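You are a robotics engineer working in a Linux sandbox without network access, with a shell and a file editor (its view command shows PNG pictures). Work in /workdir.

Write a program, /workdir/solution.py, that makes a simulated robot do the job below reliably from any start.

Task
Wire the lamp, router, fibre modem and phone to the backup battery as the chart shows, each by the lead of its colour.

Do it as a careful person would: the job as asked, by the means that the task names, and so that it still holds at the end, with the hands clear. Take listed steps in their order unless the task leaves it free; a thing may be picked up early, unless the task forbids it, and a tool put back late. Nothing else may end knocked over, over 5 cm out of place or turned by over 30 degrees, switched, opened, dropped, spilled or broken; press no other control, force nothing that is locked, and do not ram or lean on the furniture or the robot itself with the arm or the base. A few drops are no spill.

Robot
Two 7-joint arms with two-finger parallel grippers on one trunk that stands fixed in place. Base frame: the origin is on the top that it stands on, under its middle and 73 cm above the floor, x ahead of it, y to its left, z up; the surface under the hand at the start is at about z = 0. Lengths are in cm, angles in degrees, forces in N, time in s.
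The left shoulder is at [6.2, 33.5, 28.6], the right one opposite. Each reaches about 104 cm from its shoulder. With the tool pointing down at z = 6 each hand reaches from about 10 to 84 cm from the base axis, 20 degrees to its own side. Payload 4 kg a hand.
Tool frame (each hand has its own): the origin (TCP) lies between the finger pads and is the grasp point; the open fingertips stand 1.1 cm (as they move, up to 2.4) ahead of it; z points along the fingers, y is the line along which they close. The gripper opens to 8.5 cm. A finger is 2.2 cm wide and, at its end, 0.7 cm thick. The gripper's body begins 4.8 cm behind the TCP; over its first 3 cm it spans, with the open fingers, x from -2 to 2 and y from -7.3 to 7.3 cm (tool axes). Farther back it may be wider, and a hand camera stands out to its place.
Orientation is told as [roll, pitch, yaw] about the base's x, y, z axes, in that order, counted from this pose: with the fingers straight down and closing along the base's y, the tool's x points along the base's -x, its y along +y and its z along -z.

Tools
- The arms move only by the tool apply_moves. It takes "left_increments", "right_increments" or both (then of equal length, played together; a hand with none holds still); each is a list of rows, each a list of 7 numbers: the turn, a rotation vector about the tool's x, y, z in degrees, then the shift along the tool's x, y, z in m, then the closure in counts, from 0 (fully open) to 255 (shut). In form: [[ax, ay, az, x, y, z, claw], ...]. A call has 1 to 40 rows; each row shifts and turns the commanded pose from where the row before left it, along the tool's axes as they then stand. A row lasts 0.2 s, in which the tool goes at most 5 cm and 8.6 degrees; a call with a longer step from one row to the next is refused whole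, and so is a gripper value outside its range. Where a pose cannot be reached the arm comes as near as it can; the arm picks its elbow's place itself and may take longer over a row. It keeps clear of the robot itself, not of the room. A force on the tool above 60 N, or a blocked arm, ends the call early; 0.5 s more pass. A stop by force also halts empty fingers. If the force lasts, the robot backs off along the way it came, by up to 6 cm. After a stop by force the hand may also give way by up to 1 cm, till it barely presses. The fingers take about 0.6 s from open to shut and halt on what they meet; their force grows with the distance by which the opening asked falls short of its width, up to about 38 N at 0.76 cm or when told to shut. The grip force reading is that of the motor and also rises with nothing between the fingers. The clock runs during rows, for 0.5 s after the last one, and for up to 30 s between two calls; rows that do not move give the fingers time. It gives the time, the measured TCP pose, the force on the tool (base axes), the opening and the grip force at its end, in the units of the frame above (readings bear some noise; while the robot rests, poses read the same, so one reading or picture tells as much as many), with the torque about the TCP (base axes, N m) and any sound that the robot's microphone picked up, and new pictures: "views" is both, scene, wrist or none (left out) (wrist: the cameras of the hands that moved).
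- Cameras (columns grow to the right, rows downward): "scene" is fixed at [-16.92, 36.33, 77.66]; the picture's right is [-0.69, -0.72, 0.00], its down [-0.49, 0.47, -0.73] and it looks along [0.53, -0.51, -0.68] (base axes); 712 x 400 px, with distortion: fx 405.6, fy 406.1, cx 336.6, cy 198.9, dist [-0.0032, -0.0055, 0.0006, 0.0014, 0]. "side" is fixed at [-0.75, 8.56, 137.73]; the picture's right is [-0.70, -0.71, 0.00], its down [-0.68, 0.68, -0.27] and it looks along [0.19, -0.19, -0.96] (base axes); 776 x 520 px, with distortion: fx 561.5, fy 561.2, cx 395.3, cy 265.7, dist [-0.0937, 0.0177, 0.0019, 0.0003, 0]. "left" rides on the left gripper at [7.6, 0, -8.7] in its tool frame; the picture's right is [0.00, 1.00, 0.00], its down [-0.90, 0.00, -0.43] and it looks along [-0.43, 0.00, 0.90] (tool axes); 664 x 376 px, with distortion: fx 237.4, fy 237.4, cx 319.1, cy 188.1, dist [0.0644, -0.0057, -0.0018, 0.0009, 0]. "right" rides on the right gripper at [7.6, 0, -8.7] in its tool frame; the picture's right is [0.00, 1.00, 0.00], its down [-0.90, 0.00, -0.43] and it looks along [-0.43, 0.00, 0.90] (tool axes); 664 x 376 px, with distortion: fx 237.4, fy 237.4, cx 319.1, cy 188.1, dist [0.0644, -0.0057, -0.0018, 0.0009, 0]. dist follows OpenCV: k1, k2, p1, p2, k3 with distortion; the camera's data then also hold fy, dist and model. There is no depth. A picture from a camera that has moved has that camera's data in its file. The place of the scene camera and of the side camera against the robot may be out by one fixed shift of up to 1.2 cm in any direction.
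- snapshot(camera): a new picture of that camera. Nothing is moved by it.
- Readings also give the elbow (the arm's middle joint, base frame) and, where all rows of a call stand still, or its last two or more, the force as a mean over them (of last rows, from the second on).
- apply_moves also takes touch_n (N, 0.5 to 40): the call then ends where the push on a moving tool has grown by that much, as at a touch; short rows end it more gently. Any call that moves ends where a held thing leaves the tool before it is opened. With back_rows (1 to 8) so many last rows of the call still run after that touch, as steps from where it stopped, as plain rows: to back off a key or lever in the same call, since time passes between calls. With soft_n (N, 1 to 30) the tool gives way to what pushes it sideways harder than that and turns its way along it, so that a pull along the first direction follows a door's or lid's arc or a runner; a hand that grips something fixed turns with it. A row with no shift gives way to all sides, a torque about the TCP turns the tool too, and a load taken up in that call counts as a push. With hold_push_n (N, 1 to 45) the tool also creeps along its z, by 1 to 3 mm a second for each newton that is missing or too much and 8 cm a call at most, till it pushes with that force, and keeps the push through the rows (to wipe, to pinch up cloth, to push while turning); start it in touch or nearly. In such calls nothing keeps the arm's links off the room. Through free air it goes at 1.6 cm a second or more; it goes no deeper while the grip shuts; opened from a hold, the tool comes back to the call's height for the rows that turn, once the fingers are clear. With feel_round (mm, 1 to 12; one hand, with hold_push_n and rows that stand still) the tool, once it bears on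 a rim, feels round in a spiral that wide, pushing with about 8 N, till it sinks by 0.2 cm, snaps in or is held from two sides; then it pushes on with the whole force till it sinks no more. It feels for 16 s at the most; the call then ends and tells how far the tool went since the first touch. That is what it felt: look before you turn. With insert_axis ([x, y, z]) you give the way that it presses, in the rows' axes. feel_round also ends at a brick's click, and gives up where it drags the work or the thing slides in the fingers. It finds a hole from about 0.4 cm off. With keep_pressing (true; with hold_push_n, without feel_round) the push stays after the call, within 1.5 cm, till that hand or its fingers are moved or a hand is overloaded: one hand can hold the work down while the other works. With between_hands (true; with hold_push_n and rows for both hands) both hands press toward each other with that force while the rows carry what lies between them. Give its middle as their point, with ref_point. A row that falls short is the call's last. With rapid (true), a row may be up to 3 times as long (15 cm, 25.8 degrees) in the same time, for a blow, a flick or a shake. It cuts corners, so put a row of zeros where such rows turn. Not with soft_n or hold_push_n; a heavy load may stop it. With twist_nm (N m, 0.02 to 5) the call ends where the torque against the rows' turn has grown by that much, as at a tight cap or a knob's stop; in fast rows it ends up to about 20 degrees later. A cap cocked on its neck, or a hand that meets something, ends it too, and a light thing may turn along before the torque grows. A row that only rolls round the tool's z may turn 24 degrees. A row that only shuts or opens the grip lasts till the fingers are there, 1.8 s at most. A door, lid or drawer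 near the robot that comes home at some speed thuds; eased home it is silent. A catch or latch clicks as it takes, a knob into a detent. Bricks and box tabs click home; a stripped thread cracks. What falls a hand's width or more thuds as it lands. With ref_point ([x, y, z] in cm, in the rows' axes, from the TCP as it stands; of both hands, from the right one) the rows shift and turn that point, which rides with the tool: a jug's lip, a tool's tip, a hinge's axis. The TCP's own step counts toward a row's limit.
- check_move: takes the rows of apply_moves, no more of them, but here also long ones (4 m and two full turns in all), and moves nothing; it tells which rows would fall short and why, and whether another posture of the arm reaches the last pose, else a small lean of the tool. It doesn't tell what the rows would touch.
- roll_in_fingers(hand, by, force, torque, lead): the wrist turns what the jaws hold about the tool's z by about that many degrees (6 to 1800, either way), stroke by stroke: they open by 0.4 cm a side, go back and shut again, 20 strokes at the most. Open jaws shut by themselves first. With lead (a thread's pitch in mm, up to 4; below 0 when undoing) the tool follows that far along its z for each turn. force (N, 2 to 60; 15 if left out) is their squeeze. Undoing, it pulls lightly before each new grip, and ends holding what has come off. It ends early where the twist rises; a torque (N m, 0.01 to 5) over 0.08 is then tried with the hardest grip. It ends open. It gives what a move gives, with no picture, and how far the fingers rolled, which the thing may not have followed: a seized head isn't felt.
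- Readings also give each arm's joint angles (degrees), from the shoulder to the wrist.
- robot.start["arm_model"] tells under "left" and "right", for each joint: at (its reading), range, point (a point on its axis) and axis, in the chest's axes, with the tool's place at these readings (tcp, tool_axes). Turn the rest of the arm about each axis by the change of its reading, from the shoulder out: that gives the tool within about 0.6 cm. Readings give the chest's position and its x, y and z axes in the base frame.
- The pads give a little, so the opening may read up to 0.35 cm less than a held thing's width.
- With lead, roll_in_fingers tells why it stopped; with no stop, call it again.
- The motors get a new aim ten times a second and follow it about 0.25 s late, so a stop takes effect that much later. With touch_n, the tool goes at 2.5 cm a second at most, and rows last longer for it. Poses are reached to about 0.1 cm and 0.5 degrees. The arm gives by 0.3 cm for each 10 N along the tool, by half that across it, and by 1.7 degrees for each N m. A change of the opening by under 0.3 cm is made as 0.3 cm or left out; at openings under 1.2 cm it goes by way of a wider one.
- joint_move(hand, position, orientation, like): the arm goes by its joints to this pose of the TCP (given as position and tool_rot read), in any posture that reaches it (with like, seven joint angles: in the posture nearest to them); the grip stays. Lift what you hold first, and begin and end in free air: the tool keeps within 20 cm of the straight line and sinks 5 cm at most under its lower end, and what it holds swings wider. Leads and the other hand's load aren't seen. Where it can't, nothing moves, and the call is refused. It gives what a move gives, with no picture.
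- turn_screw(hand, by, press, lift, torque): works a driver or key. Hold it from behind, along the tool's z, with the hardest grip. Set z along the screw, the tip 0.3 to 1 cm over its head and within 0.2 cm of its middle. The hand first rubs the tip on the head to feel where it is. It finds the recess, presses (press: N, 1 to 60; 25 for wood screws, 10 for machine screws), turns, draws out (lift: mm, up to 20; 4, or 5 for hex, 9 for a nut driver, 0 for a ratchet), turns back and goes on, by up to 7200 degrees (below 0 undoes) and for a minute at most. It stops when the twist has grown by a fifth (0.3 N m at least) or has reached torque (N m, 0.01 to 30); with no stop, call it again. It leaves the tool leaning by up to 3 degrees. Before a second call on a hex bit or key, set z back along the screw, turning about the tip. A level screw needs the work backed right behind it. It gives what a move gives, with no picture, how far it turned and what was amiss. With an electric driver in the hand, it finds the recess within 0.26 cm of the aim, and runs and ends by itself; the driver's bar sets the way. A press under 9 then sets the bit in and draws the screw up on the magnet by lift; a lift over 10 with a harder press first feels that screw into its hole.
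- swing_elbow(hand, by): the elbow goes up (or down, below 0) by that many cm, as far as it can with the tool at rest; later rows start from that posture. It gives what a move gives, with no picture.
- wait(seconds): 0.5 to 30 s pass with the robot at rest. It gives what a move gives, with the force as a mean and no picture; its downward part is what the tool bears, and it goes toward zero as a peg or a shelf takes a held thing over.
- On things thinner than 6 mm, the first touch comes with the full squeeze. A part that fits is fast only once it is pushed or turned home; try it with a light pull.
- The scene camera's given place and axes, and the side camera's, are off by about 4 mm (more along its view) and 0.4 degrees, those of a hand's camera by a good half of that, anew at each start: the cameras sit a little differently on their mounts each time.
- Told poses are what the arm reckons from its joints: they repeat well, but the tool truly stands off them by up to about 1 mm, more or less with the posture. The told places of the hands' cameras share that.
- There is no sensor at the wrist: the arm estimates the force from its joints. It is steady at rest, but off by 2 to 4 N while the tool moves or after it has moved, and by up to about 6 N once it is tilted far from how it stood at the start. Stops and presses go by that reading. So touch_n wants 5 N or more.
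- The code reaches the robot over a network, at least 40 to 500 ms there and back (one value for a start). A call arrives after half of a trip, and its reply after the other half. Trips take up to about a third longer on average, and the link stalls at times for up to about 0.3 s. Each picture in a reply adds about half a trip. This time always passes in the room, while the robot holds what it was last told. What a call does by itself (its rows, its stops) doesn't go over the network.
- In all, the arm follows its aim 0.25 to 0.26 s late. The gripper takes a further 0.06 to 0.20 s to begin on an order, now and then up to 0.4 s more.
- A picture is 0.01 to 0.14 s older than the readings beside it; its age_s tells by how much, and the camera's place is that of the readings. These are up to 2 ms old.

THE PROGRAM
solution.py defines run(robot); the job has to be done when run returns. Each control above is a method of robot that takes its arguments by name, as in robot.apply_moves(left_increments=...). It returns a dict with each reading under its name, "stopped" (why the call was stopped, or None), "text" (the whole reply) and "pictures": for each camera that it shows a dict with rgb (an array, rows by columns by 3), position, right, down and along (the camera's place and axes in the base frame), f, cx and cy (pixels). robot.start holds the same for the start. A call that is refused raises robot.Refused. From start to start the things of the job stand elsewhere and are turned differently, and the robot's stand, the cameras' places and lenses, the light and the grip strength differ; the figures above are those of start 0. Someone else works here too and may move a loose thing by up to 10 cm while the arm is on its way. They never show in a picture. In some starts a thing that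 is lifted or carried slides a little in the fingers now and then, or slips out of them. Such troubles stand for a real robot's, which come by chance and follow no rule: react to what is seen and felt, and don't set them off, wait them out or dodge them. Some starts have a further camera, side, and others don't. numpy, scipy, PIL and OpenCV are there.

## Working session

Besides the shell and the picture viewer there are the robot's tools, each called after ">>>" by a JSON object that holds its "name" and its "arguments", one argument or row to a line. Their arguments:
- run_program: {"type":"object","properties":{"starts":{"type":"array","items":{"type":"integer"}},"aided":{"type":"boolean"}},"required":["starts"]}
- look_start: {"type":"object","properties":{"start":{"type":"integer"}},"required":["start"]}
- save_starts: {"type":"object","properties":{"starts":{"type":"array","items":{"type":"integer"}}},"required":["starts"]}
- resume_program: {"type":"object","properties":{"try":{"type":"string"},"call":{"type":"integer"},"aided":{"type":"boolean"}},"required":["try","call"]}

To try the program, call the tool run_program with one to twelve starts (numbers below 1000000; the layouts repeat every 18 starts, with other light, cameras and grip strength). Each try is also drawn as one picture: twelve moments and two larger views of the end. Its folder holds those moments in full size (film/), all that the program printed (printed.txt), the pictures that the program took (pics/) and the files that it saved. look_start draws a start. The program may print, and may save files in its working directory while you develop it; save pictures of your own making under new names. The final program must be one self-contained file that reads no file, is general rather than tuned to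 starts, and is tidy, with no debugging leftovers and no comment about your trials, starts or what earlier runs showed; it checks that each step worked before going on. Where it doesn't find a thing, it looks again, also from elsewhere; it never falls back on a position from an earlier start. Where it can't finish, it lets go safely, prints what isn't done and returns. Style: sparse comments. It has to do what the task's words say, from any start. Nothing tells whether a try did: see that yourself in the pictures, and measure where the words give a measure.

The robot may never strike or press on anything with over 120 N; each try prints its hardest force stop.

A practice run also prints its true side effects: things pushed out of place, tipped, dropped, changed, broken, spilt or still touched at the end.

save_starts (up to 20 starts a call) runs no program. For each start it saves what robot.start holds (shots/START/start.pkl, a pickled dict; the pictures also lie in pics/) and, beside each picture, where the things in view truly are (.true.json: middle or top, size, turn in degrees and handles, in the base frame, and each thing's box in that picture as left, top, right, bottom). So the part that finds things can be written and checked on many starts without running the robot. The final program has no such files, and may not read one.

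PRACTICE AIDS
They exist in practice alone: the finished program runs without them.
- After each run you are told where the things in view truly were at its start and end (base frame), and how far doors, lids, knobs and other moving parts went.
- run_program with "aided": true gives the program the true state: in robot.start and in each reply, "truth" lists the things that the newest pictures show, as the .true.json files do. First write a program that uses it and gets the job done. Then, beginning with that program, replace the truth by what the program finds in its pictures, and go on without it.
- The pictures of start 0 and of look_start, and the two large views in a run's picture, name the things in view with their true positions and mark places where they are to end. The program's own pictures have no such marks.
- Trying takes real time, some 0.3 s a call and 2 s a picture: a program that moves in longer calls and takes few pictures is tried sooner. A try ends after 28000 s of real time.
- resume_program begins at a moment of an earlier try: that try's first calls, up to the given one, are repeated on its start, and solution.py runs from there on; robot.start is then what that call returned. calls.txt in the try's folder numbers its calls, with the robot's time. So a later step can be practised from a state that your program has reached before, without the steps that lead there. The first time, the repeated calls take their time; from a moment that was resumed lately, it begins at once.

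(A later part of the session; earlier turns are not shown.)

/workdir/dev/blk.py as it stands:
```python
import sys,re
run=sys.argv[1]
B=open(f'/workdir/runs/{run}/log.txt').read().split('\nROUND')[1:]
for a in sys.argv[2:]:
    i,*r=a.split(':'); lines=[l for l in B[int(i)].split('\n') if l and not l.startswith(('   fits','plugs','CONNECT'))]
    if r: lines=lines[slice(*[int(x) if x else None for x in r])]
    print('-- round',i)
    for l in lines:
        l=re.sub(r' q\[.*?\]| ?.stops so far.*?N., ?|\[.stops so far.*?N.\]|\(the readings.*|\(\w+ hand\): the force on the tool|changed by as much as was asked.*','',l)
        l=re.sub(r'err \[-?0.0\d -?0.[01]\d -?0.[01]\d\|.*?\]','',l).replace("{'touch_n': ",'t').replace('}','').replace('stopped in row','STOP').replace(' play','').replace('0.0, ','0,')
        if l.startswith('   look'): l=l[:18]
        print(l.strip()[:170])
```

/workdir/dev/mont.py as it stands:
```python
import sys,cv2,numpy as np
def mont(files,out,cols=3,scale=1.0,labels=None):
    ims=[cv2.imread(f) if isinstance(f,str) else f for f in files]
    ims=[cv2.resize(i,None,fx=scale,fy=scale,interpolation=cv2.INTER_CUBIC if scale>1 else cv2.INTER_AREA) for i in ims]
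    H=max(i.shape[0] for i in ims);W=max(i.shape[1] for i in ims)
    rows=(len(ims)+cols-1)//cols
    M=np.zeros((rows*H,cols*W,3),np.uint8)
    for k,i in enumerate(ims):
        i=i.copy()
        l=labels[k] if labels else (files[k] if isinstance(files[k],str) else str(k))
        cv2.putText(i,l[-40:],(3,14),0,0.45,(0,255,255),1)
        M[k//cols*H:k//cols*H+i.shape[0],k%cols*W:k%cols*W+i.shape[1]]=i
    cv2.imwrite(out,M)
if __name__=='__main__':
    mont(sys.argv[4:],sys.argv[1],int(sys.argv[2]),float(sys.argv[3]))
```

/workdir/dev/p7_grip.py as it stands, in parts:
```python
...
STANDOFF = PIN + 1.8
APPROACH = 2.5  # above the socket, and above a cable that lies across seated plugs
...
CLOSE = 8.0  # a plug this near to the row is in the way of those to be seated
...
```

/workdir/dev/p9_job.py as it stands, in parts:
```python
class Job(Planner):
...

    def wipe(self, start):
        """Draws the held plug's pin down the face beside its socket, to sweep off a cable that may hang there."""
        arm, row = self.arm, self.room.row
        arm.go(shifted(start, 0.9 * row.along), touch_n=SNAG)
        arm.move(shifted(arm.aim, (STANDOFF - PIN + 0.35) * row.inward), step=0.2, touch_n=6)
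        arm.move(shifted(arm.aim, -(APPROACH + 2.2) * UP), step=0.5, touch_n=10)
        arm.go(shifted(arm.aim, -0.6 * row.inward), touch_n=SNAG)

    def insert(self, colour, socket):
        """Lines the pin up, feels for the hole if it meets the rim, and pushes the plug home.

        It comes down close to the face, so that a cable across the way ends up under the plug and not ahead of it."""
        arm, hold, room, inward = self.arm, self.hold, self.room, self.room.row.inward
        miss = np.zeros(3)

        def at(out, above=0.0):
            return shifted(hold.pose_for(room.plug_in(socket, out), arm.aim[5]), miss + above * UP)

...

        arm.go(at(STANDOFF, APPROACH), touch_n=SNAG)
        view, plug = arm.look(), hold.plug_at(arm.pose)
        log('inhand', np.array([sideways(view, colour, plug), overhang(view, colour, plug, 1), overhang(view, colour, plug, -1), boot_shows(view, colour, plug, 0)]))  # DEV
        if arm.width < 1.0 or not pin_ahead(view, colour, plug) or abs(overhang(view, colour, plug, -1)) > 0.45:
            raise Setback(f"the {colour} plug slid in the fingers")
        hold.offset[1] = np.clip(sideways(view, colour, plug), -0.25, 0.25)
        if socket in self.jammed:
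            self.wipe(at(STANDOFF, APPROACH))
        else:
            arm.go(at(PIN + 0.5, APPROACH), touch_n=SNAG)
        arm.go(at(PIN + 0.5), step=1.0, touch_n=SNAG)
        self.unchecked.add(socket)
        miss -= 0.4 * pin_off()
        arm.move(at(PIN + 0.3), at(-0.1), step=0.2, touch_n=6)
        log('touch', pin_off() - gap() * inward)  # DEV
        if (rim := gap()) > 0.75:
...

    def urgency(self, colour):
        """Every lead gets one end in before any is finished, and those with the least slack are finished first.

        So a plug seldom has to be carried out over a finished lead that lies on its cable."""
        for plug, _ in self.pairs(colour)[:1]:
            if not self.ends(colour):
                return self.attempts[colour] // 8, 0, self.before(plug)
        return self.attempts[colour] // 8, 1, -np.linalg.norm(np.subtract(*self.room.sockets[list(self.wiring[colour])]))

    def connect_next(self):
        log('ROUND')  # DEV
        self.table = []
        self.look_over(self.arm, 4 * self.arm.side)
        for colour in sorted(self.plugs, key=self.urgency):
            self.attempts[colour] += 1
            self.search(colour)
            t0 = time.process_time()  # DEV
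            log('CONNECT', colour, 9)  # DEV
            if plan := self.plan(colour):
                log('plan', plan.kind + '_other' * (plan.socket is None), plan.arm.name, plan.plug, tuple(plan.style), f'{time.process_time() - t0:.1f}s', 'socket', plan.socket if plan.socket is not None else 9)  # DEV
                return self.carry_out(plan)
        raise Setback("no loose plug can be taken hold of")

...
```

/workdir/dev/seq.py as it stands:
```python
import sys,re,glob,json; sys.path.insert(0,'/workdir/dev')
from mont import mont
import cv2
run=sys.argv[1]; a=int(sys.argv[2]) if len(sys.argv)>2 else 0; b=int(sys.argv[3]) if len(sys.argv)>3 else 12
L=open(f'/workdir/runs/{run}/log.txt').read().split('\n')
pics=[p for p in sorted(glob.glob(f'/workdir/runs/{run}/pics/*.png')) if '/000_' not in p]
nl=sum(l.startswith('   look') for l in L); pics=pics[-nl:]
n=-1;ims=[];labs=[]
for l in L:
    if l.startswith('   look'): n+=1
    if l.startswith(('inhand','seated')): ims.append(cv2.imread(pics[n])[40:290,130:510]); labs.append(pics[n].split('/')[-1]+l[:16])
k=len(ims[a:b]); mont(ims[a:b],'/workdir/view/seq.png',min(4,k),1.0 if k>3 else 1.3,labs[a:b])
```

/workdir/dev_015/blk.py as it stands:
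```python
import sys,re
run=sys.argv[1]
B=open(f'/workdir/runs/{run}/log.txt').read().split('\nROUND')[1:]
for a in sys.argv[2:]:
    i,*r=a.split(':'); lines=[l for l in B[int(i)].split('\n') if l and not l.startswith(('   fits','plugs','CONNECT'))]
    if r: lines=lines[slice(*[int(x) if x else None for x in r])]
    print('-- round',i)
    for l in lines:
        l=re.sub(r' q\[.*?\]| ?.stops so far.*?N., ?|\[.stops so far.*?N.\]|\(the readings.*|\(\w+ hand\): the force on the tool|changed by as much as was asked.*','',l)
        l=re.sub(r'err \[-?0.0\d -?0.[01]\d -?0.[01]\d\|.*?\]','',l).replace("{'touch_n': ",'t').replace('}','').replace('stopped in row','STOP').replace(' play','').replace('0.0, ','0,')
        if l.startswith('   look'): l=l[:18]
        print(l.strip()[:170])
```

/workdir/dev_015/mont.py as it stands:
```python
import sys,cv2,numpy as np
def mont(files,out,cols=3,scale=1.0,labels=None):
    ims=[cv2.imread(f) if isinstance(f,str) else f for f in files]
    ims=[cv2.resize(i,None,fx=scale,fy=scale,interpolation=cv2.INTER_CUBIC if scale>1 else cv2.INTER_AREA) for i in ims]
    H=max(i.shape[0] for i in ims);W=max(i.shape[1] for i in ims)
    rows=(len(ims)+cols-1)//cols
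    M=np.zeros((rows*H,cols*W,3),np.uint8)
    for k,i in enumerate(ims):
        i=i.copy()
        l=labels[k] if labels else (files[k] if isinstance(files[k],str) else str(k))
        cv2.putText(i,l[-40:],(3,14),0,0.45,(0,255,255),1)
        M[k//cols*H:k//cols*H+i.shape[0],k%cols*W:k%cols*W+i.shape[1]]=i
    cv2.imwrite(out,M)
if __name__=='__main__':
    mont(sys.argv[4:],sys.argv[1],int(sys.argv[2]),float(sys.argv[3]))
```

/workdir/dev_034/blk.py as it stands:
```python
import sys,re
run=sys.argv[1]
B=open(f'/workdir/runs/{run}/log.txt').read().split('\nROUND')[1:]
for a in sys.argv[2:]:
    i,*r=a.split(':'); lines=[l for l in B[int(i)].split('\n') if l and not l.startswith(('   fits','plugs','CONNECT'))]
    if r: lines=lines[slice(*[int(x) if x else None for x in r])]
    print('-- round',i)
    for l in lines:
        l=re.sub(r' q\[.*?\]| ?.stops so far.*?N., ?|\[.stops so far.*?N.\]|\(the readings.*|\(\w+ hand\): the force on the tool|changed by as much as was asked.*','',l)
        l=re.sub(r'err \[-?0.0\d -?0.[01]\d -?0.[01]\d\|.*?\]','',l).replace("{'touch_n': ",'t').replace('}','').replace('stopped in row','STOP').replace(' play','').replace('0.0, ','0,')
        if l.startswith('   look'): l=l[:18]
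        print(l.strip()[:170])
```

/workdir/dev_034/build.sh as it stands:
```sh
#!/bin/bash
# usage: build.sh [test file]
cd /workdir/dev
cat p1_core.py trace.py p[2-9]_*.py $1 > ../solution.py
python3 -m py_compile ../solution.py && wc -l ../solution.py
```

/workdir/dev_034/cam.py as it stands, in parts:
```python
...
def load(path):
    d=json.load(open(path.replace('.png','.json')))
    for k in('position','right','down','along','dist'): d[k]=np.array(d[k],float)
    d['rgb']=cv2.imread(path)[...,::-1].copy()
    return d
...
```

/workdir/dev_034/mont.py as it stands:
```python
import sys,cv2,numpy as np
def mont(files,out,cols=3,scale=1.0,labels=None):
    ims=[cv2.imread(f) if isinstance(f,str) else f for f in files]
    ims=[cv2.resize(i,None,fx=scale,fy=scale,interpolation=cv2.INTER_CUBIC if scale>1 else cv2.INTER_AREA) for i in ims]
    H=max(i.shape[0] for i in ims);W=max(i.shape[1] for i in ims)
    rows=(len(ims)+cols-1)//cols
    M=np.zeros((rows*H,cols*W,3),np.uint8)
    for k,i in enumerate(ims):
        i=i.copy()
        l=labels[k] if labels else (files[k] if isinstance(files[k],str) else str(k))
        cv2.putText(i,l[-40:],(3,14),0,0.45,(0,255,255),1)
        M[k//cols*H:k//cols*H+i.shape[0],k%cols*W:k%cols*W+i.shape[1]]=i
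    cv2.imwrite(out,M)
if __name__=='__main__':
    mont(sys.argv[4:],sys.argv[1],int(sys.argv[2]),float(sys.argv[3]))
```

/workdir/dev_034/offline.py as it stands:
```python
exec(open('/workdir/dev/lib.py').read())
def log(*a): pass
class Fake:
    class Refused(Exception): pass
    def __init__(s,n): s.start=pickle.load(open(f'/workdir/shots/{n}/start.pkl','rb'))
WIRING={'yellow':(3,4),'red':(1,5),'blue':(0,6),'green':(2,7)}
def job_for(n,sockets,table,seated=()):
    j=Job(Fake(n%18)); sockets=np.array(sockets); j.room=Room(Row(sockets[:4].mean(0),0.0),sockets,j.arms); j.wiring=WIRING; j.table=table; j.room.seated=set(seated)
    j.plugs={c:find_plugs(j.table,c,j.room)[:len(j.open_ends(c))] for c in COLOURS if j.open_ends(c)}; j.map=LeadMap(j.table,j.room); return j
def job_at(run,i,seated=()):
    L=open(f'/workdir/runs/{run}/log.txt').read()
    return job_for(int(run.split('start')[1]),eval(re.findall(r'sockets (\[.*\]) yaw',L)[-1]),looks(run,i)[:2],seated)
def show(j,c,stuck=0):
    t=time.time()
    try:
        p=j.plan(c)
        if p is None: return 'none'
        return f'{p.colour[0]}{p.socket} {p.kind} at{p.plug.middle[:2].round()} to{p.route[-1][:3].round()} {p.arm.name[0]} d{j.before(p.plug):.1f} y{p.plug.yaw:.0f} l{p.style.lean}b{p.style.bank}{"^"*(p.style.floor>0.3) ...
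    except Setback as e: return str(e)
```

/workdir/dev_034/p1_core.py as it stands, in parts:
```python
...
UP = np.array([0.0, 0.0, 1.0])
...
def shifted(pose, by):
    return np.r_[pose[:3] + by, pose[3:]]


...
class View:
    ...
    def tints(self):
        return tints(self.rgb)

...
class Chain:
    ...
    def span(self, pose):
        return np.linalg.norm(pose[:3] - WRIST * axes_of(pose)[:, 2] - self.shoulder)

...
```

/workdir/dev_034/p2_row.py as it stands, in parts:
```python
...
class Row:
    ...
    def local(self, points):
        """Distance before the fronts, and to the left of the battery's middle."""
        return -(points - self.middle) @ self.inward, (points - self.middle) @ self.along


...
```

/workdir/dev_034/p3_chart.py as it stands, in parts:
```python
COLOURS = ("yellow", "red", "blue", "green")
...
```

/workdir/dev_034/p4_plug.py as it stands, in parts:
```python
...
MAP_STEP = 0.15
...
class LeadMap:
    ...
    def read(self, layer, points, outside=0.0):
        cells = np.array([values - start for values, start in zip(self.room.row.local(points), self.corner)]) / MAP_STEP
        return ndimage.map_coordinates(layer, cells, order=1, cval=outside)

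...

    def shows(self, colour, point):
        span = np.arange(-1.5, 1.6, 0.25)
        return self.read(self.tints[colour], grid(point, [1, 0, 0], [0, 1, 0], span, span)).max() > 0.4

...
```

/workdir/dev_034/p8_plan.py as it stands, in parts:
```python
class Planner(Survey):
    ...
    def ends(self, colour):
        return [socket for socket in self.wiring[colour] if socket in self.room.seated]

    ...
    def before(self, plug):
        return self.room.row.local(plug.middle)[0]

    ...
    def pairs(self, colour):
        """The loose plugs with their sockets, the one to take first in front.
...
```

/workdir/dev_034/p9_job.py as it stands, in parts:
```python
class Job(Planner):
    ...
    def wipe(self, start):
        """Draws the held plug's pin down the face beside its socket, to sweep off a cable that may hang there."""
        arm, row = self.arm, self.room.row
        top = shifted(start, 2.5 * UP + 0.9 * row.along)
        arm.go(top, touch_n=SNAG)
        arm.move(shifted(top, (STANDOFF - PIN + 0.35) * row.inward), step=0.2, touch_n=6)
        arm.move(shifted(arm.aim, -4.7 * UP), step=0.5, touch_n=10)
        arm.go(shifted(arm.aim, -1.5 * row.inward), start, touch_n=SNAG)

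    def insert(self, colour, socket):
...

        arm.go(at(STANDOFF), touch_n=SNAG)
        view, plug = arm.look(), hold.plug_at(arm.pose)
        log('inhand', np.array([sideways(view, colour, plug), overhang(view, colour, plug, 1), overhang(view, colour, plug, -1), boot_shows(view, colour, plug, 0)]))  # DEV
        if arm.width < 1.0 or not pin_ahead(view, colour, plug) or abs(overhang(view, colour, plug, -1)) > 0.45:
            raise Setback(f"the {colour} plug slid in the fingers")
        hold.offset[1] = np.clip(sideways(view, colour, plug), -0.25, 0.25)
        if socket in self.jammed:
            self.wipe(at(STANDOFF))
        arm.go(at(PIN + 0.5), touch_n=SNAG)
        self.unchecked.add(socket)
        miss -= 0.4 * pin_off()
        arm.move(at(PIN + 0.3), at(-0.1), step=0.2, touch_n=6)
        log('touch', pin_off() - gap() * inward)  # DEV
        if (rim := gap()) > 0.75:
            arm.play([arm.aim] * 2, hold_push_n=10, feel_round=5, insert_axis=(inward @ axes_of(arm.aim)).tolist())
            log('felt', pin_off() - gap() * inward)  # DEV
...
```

```bash
cd /workdir; python3 dev/blk.py 036_start108 0:12: 2>/dev/null || true; tail -28 runs/036_start108/log.txt | sed -E 's/q\[[^]]*\]//; s/the force on the tool.*//' | cut -c1-190; python3 dev/seq.py 036_start108
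```

```text
   t683 l play [36.51 -14.97 8.48|0 -11 -0] err [0.04 -0.02 -0.02|0.0 -0.1 0.3] F [1.0 -0.1 0.5] w1.67  {'touch_n': 14} 
   look left 7 [ 36.52 -14.98   8.47   0.48 -10.92  -0.11]
inhand [ 0.01 -0.27  0.15  1.  ]
   t685 l play [36.51 -14.08 8.48|0 -11 -0] err [0.03 -0.06 -0.01|-0.1 -0.2 -0.2] F [-0.6 0.3 0.6] w1.67  {'touch_n': 14} 
   t688 l play [38.67 -14.10 8.47|0 -11 -0] err [-0.27 0.00 -0.05|0.1 0.2 -0.2] F [-4.7 -0.3 1.7] w1.67  {'touch_n': 6} 
   t690 l play [38.67 -14.10 3.77|0 -11 -0] err [-0.28 -0.01 0.09|0.1 0.1 -0.3] F [-4.7 0.1 3.4] w1.67  {'touch_n': 10} 
   t691 l play [38.07 -14.10 3.77|0 -11 -0] err [-0.08 0.04 -0.05|0.1 -0.1 -0.1] F [-0.5 0.4 2.2] w1.63  {'touch_n': 14} 
   look left 8 [ 38.04 -14.09   3.75   0.47 -11.02  -0.34]
inhand wiped
   t693 l play [37.81 -14.98 5.98|0 -11 -0] err [-0.01 0.00 -0.01|-0.1 -0.2 -0.2] F [0.6 0.1 0.1] w1.63  {'touch_n': 14} 
   t696 l play [39.41 -14.98 5.98|0 -11 -0] err [-0.93 0.07 0.07|0.2 0.3 -0.2] F [-2.1 1.2 1.9] w1.63  {'touch_n': 6} ["stopped in row 8 (left hand): 
touch [-0.84  0.07  0.06]
   t713 l play [38.49 -14.98 5.98|0 -11 -0] err [0.66 0.40 0.25|-5.2 2.7 -1.3] F [-3.5 -6.0 -11.6] w1.6  {'hold_push_n': 10, 'feel_round': 5, 'insert_axis': [-0.9820629372019548, 0.003658961
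felt [-0.28  0.08  0.14]
   t714 l play [39.03 -14.90 6.11|0 -11 -0] err [0.02 -0.02 0.11|-0.2 0.4 0.1] F [-4.9 -4.3 -9.5] w1.6   
   t717 l play [41.96 -14.90 6.11|0 -11 -0] err [-2.58 -0.09 0.33|0.3 2.1 -0.4] F [-0.1 0.2 1.0] w1.6  {'touch_n': 28} ["stopped in row 10 (left hand): 
pushed 28 [-0.02] False
   t721 l play [42.98 -14.90 6.11|0 -11 -0] err [-3.26 -0.14 0.25|1.1 6.8 -0.1] F [-33.1 13.7 14.3] w1.6  {'touch_n': 40} 
   t722 l play [39.72 -14.90 6.11|0 -11 -0] err [-0.17 -0.09 0.15|0.5 2.8 -0.7] F [-6.3 1.1 2.6] w1.6   
pushed 40 [0.12] False
   t727 l play [43.48 -14.99 6.26|1 -8 -1] err [-3.59 -0.08 0.10|0.6 4.5 1.0] F [-1.1 -0.6 1.0] w1.6  {'touch_n': 40} ['heard: snap', 'stops so far: 1', 'stopped in row 16 (left hand): the a
pushed 40 [0.26] True
   t728 l play [39.89 -15.07 6.36|2 -4 0] err [0.00 -0.01 0.00|0.0 -0.1 0.0] F [0.3 -2.1 1.0] w2.79   ['stops so far: 1']
   t732 l play [35.05 -15.14 11.85|2 -4 0] err [0.04 0.03 0.03|0.0 -0.1 0.0] F [0.7 -0.2 0.5] w2.79  {'touch_n': 14} ['stops so far: 1']
   look left 9 [ 35.05 -15.14  11.85   1.6   -3.6    0.1 ]
seated [0.05] f1.00
   t741 l play [32.00 -15.14 31.00|0 0 0] err [0.08 0.08 0.05|-0.2 0.0 0.0] F [-0.4 -1.5 1.0] w2.79  {'touch_n': 14} ['stops so far: 1']
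   t744 l joint [32.00 38.00 31.00|0 0 100] err [-0.02 -0.01 -0.02|-0.2 0.0 0.1] F [-1.4 -1.3 1.2] w2.79  [-10.  -6.   0. 111.   0.  74.  90.] ['stops so far: 1']
```

View /workdir/view/seq.png

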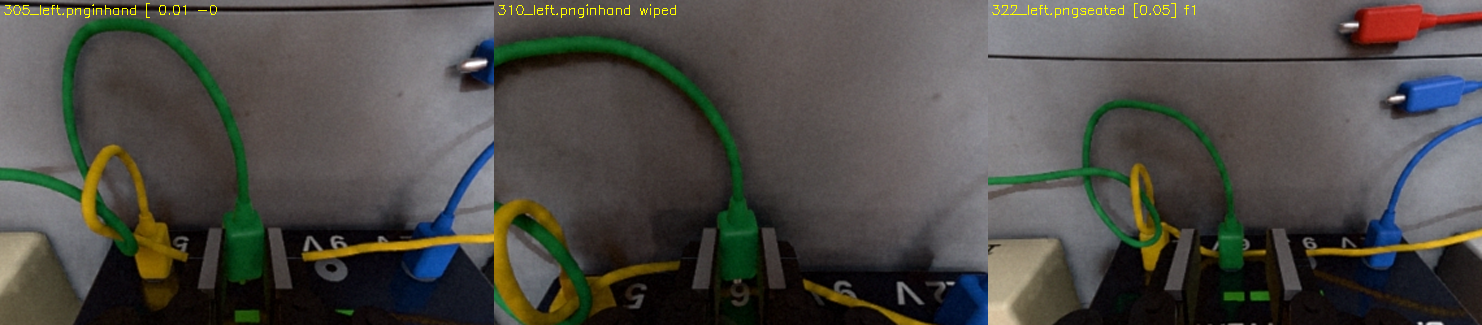

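```bash
cd /workdir; cat > dev/overs.py <<'E'
import sys,glob,json; sys.path.insert(0,'/workdir/dev')
from mont import mont
import cv2
ims=[];labs=[]
for a in sys.argv[1:]:
    run,_,sel=a.partition(':')
    fs=[f for f in sorted(glob.glob(f'/workdir/runs/{run}/pics/*.png')) if '/000_' not in f and 36.5<json.load(open(f[:-3]+'json'))['position'][2]<39.5 and json.load(open(f[:-3]+'json'))['along'][2]<-0.9]
    for k in ([int(x) for x in sel.split(',')] if sel else range(len(fs))):
        ims.append(cv2.imread(fs[k])[20:280,70:580]); labs.append(f'{run} {k} '+fs[k].split('/')[-1])
mont(ims,'/workdir/view/overs.png',3,1.0,labs)
E
python3 dev/overs.py 034_start100:0,4,-1 034_start103:0,4,-1 034_start106:0,4,-1 034_start109:0,4,-1 034_start110:0,4,-1
```

```text
(no output)
```

View /workdir/view/overs.png

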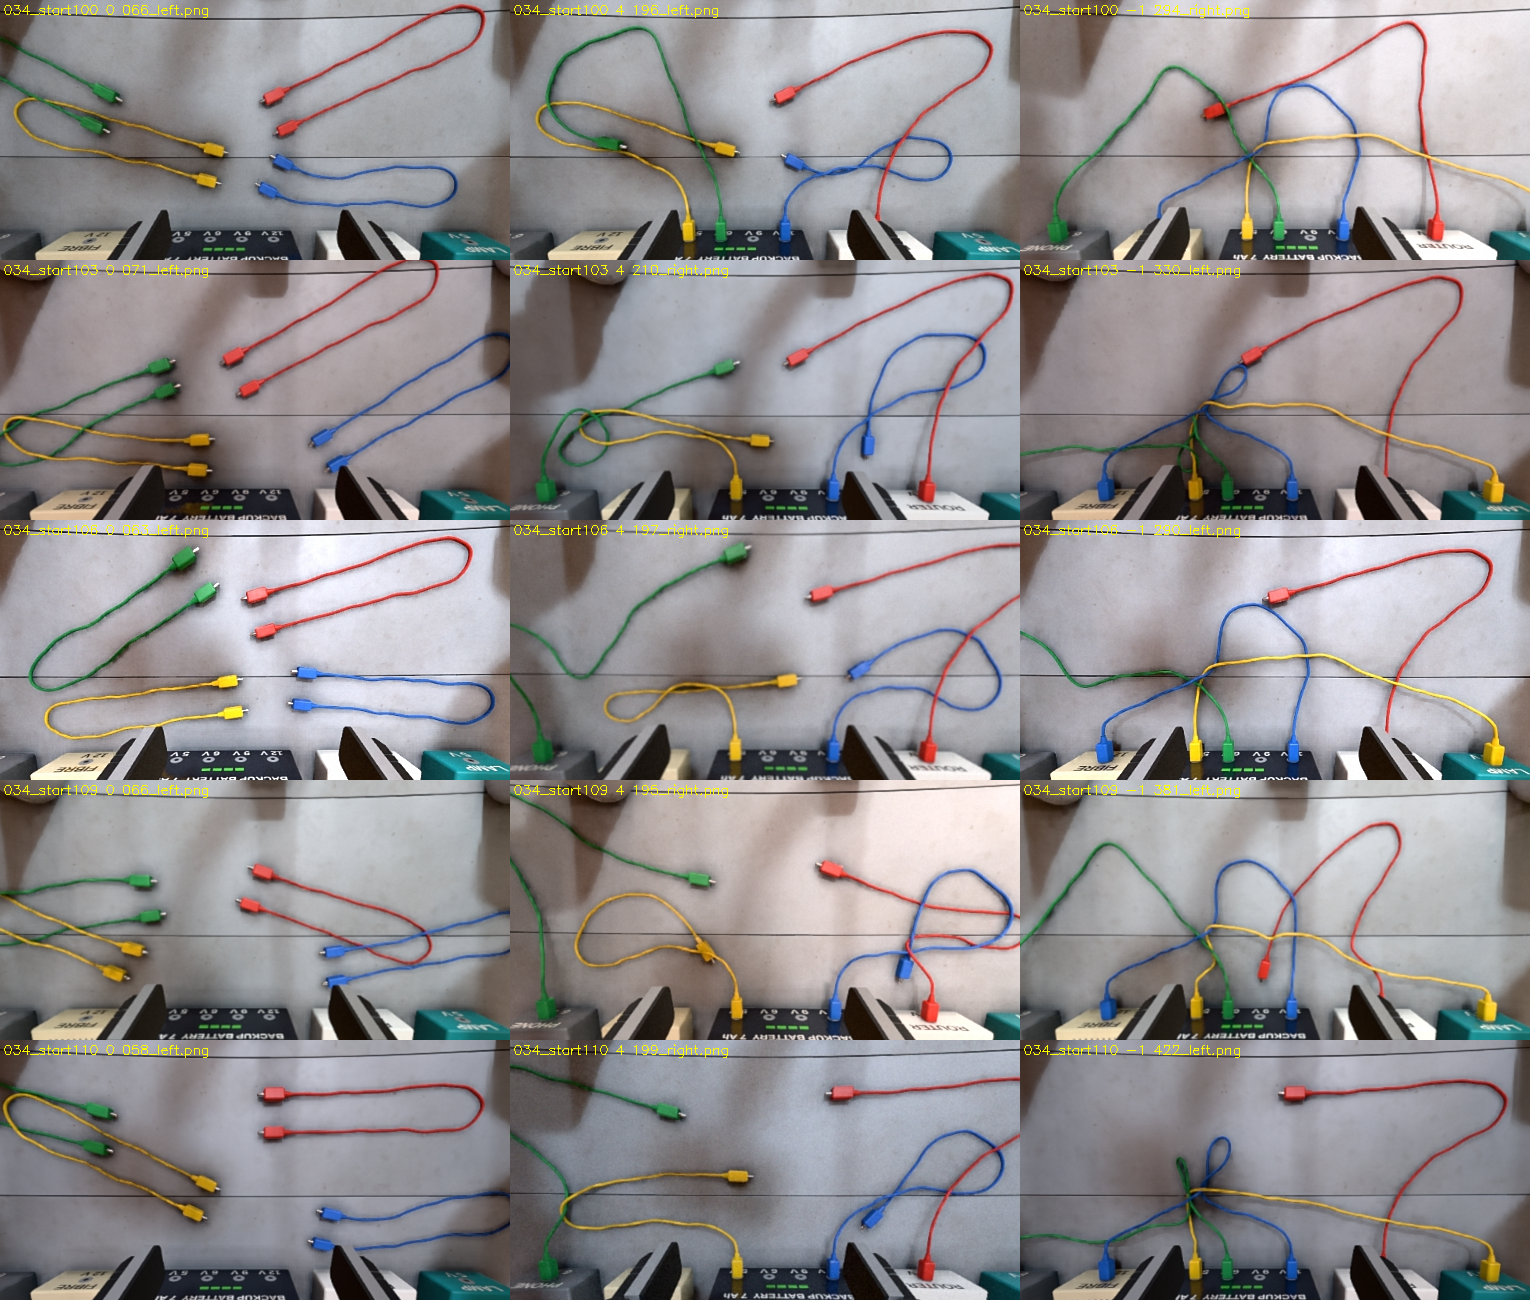

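```bash
cd /workdir; python3 - <<'E'
p='dev/p9_job.py'; s=open(p).read(); o=open('dev_034/p9_job.py').read()
s=s.replace(s[s.index("    def wipe(self, start):"):s.index("    def insert(self")], o[o.index("    def wipe(self, start):"):o.index("    def insert(self")])
s=s.replace("shifted(start, 2.5 * UP + 0.9 * row.along)","shifted(start, APPROACH * UP + 0.9 * row.along)").replace("-4.7 * UP","-(APPROACH + 2.2) * UP")
s=s.replace("self.wipe(at(STANDOFF, APPROACH))","self.wipe(at(STANDOFF))")
old=s[s.index("    def urgency(self, colour):"):s.index("    def connect_next(self):")]
new='''    def span(self, colour):
        """From where to where along the row a lead will run."""
        return np.sort(self.room.row.local(self.room.sockets[list(self.wiring[colour])])[1])

    def urgency(self, colour):
        """Leads with the least slack are finished first. One that they will lie across gets an end in before that.

        So a plug is seldom carried out over a lead that lies on its cable, which would hook the two together."""
        tighter = [self.span(other) for other in self.plugs if np.ptp(self.span(other)) > np.ptp(self.span(colour))]
        crossed = any(low < self.map.aside(colour) < high for low, high in tighter)
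        for plug, _ in self.pairs(colour)[:1]:
            if not self.ends(colour) and (crossed or not tighter or self.before(plug) < CLOSE):
                return self.attempts[colour] // 8, 0, self.before(plug)
        return self.attempts[colour] // 8, 1, -np.ptp(self.span(colour))

'''
s=s.replace(old,new)
open(p,'w').write(s)
p='dev/p4_plug.py'; s=open(p).read()
s=s.replace('''    def shows(self, colour, point):''','''    def aside(self, colour):
        """How far to the left of the battery's middle a lead lies, on the whole."""
        amounts = (self.tints[colour] > 0.4).sum(0)
        return self.corner[1] + MAP_STEP * (amounts @ np.arange(len(amounts))) / max(amounts.sum(), 1)

    def shows(self, colour, point):''')
open(p,'w').write(s)
E
grep -n "def aside" dev/p*.py; bash dev/build.sh; cat dev/lib.py | head -30; python3 - <<'E'
exec(open('/workdir/dev/offline.py').read())
for run in sorted(glob.glob('/workdir/runs/03[13]_start*')):
    run=run.split('/')[-1]
    j=job_at(run,0)
    print(run,int(run.split('start')[1])%18,[(c[0],round(j.map.aside(c))) for c in COLOURS],''.join(c[0]+str(j.urgency(c)[1]) for c in sorted(j.plugs,key=j.urgency)))
E
```

```text
dev/p4_plug.py:218:    def aside(self, colour):
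dev/p8_plan.py:133:    def aside_spots(self, colour, handle):
1688 ../solution.py
import sys,glob,json,time,pickle,os
import numpy as np,cv2
sys.path.insert(0,'/workdir/dev')
from cam import load
from mont import mont
np.set_printoptions(precision=2,suppress=True,linewidth=170)
def log(*a): print('  ',*a)
def trace(*a): pass
for f in sorted(glob.glob('/workdir/dev/p[0-9]_*.py')): exec(compile(open(f).read(),f,'exec'))
def pics(run,name): return [load(f) for f in sorted(glob.glob(f'/workdir/runs/{run}/pics/*_{name}.png'))]
import re
def data(run):
    d=pickle.load(open(f'/workdir/runs/{run}/data.pkl','rb'))
    d['row']=Row(*d['row'])
    d['views']=[View(p,d['mounts'][n]) for n in d['pictures'] for p in d['pictures'][n]]
    d['tviews']=[View(p,d['mounts'][n]) for p,n in zip(d['table'],('left','left','right'))]
    d['cviews']=[View(p,d['mounts']['left']) for p in d['charts']]
    return d
RUNS=sorted(os.path.basename(os.path.dirname(f)) for f in glob.glob('/workdir/runs/00[56]_*/data.pkl'))
def truth(s):
    th={}
    for f in glob.glob(f'/workdir/shots/{s}/pics/*.true.json'):
        for t in json.load(open(f))['things']:
            if 'plug' in t['name']: th[(t['name'].split()[0],tuple(t['centre']))]=t
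    return sorted(th)
def shot(run,name,n):
    """n-th look of a hand in a run, with the logged mount."""
    L=open(f'/workdir/runs/{run}/log.txt').read()
    m=eval(re.findall(r'mounts (\[.*\])',L)[-1])
    f=sorted(glob.glob(f'/workdir/runs/{run}/pics/*_{name}.png'),key=lambda f:int(os.path.basename(f).split('_')[0]))[n]
031_start56 2 [('y', -14), ('r', 19), ('b', 27), ('g', -25)] b0y0r0g1
031_start57 3 [('y', -16), ('r', 30), ('b', 15), ('g', -25)] y0b0r0g1
031_start58 4 [('y', -15), ('r', 30), ('b', 17), ('g', -25)] y0b0r0g1
031_start60 6 [('y', -26), ('r', 18), ('b', 16), ('g', -19)] y0b0r0g1
031_start61 7 [('y', -23), ('r', 4), ('b', 20), ('g', -10)] y0b0r0g1
031_start67 13 [('y', -15), ('r', 12), ('b', 25), ('g', -20)] y0b0r0g1
031_start72 0 [('y', -25), ('r', 13), ('b', 20), ('g', -17)] b0y0r0g1
031_start77 5 [('y', -14), ('r', 22), ('b', 22), ('g', -14)] y0b0r0g1
031_start81 9 [('y', -24), ('r', 8), ('b', 24), ('g', -23)] b0r0y0g1
031_start83 11 [('y', -13), ('r', 31), ('b', 18), ('g', -25)] b0y0r0g1
031_start90 0 [('y', -25), ('r', 13), ('b', 20), ('g', -17)] b0y0r0g1
031_start99 9 [('y', -24), ('r', 8), ('b', 24), ('g', -24)] b0r0y0g1
033_start62 8 [('y', -18), ('r', 19), ('b', 19), ('g', -27)] y0b0r0g1
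033_start64 10 [('y', -13), ('r', 18), ('b', 19), ('g', -26)] b0y0r0g1
033_start66 12 [('y', -9), ('r', 21), ('b', 20), ('g', -23)] b0y0r0g1
033_start68 14 [('y', -25), ('r', 12), ('b', 7), ('g', -23)] b0y0r0g1
033_start69 15 [('y', -12), ('r', 12), ('b', 20), ('g', -21)] y0b0r0g1
033_start70 16 [('y', -10), ('r', 16), ('b', 24), ('g', -13)] y0b0r0g1
033_start73 1 [('y', -25), ('r', 15), ('b', 28), ('g', -24)] b0y0r0g1
033_start75 3 [('y', -16), ('r', 30), ('b', 15), ('g', -26)] y0b0r0g1
033_start76 4 [('y', -15), ('r', 30), ('b', 17), ('g', -25)] y0b0r0g1
033_start78 6 [('y', -25), ('r', 19), ('b', 16), ('g', -19)] y0b0r0g1
```

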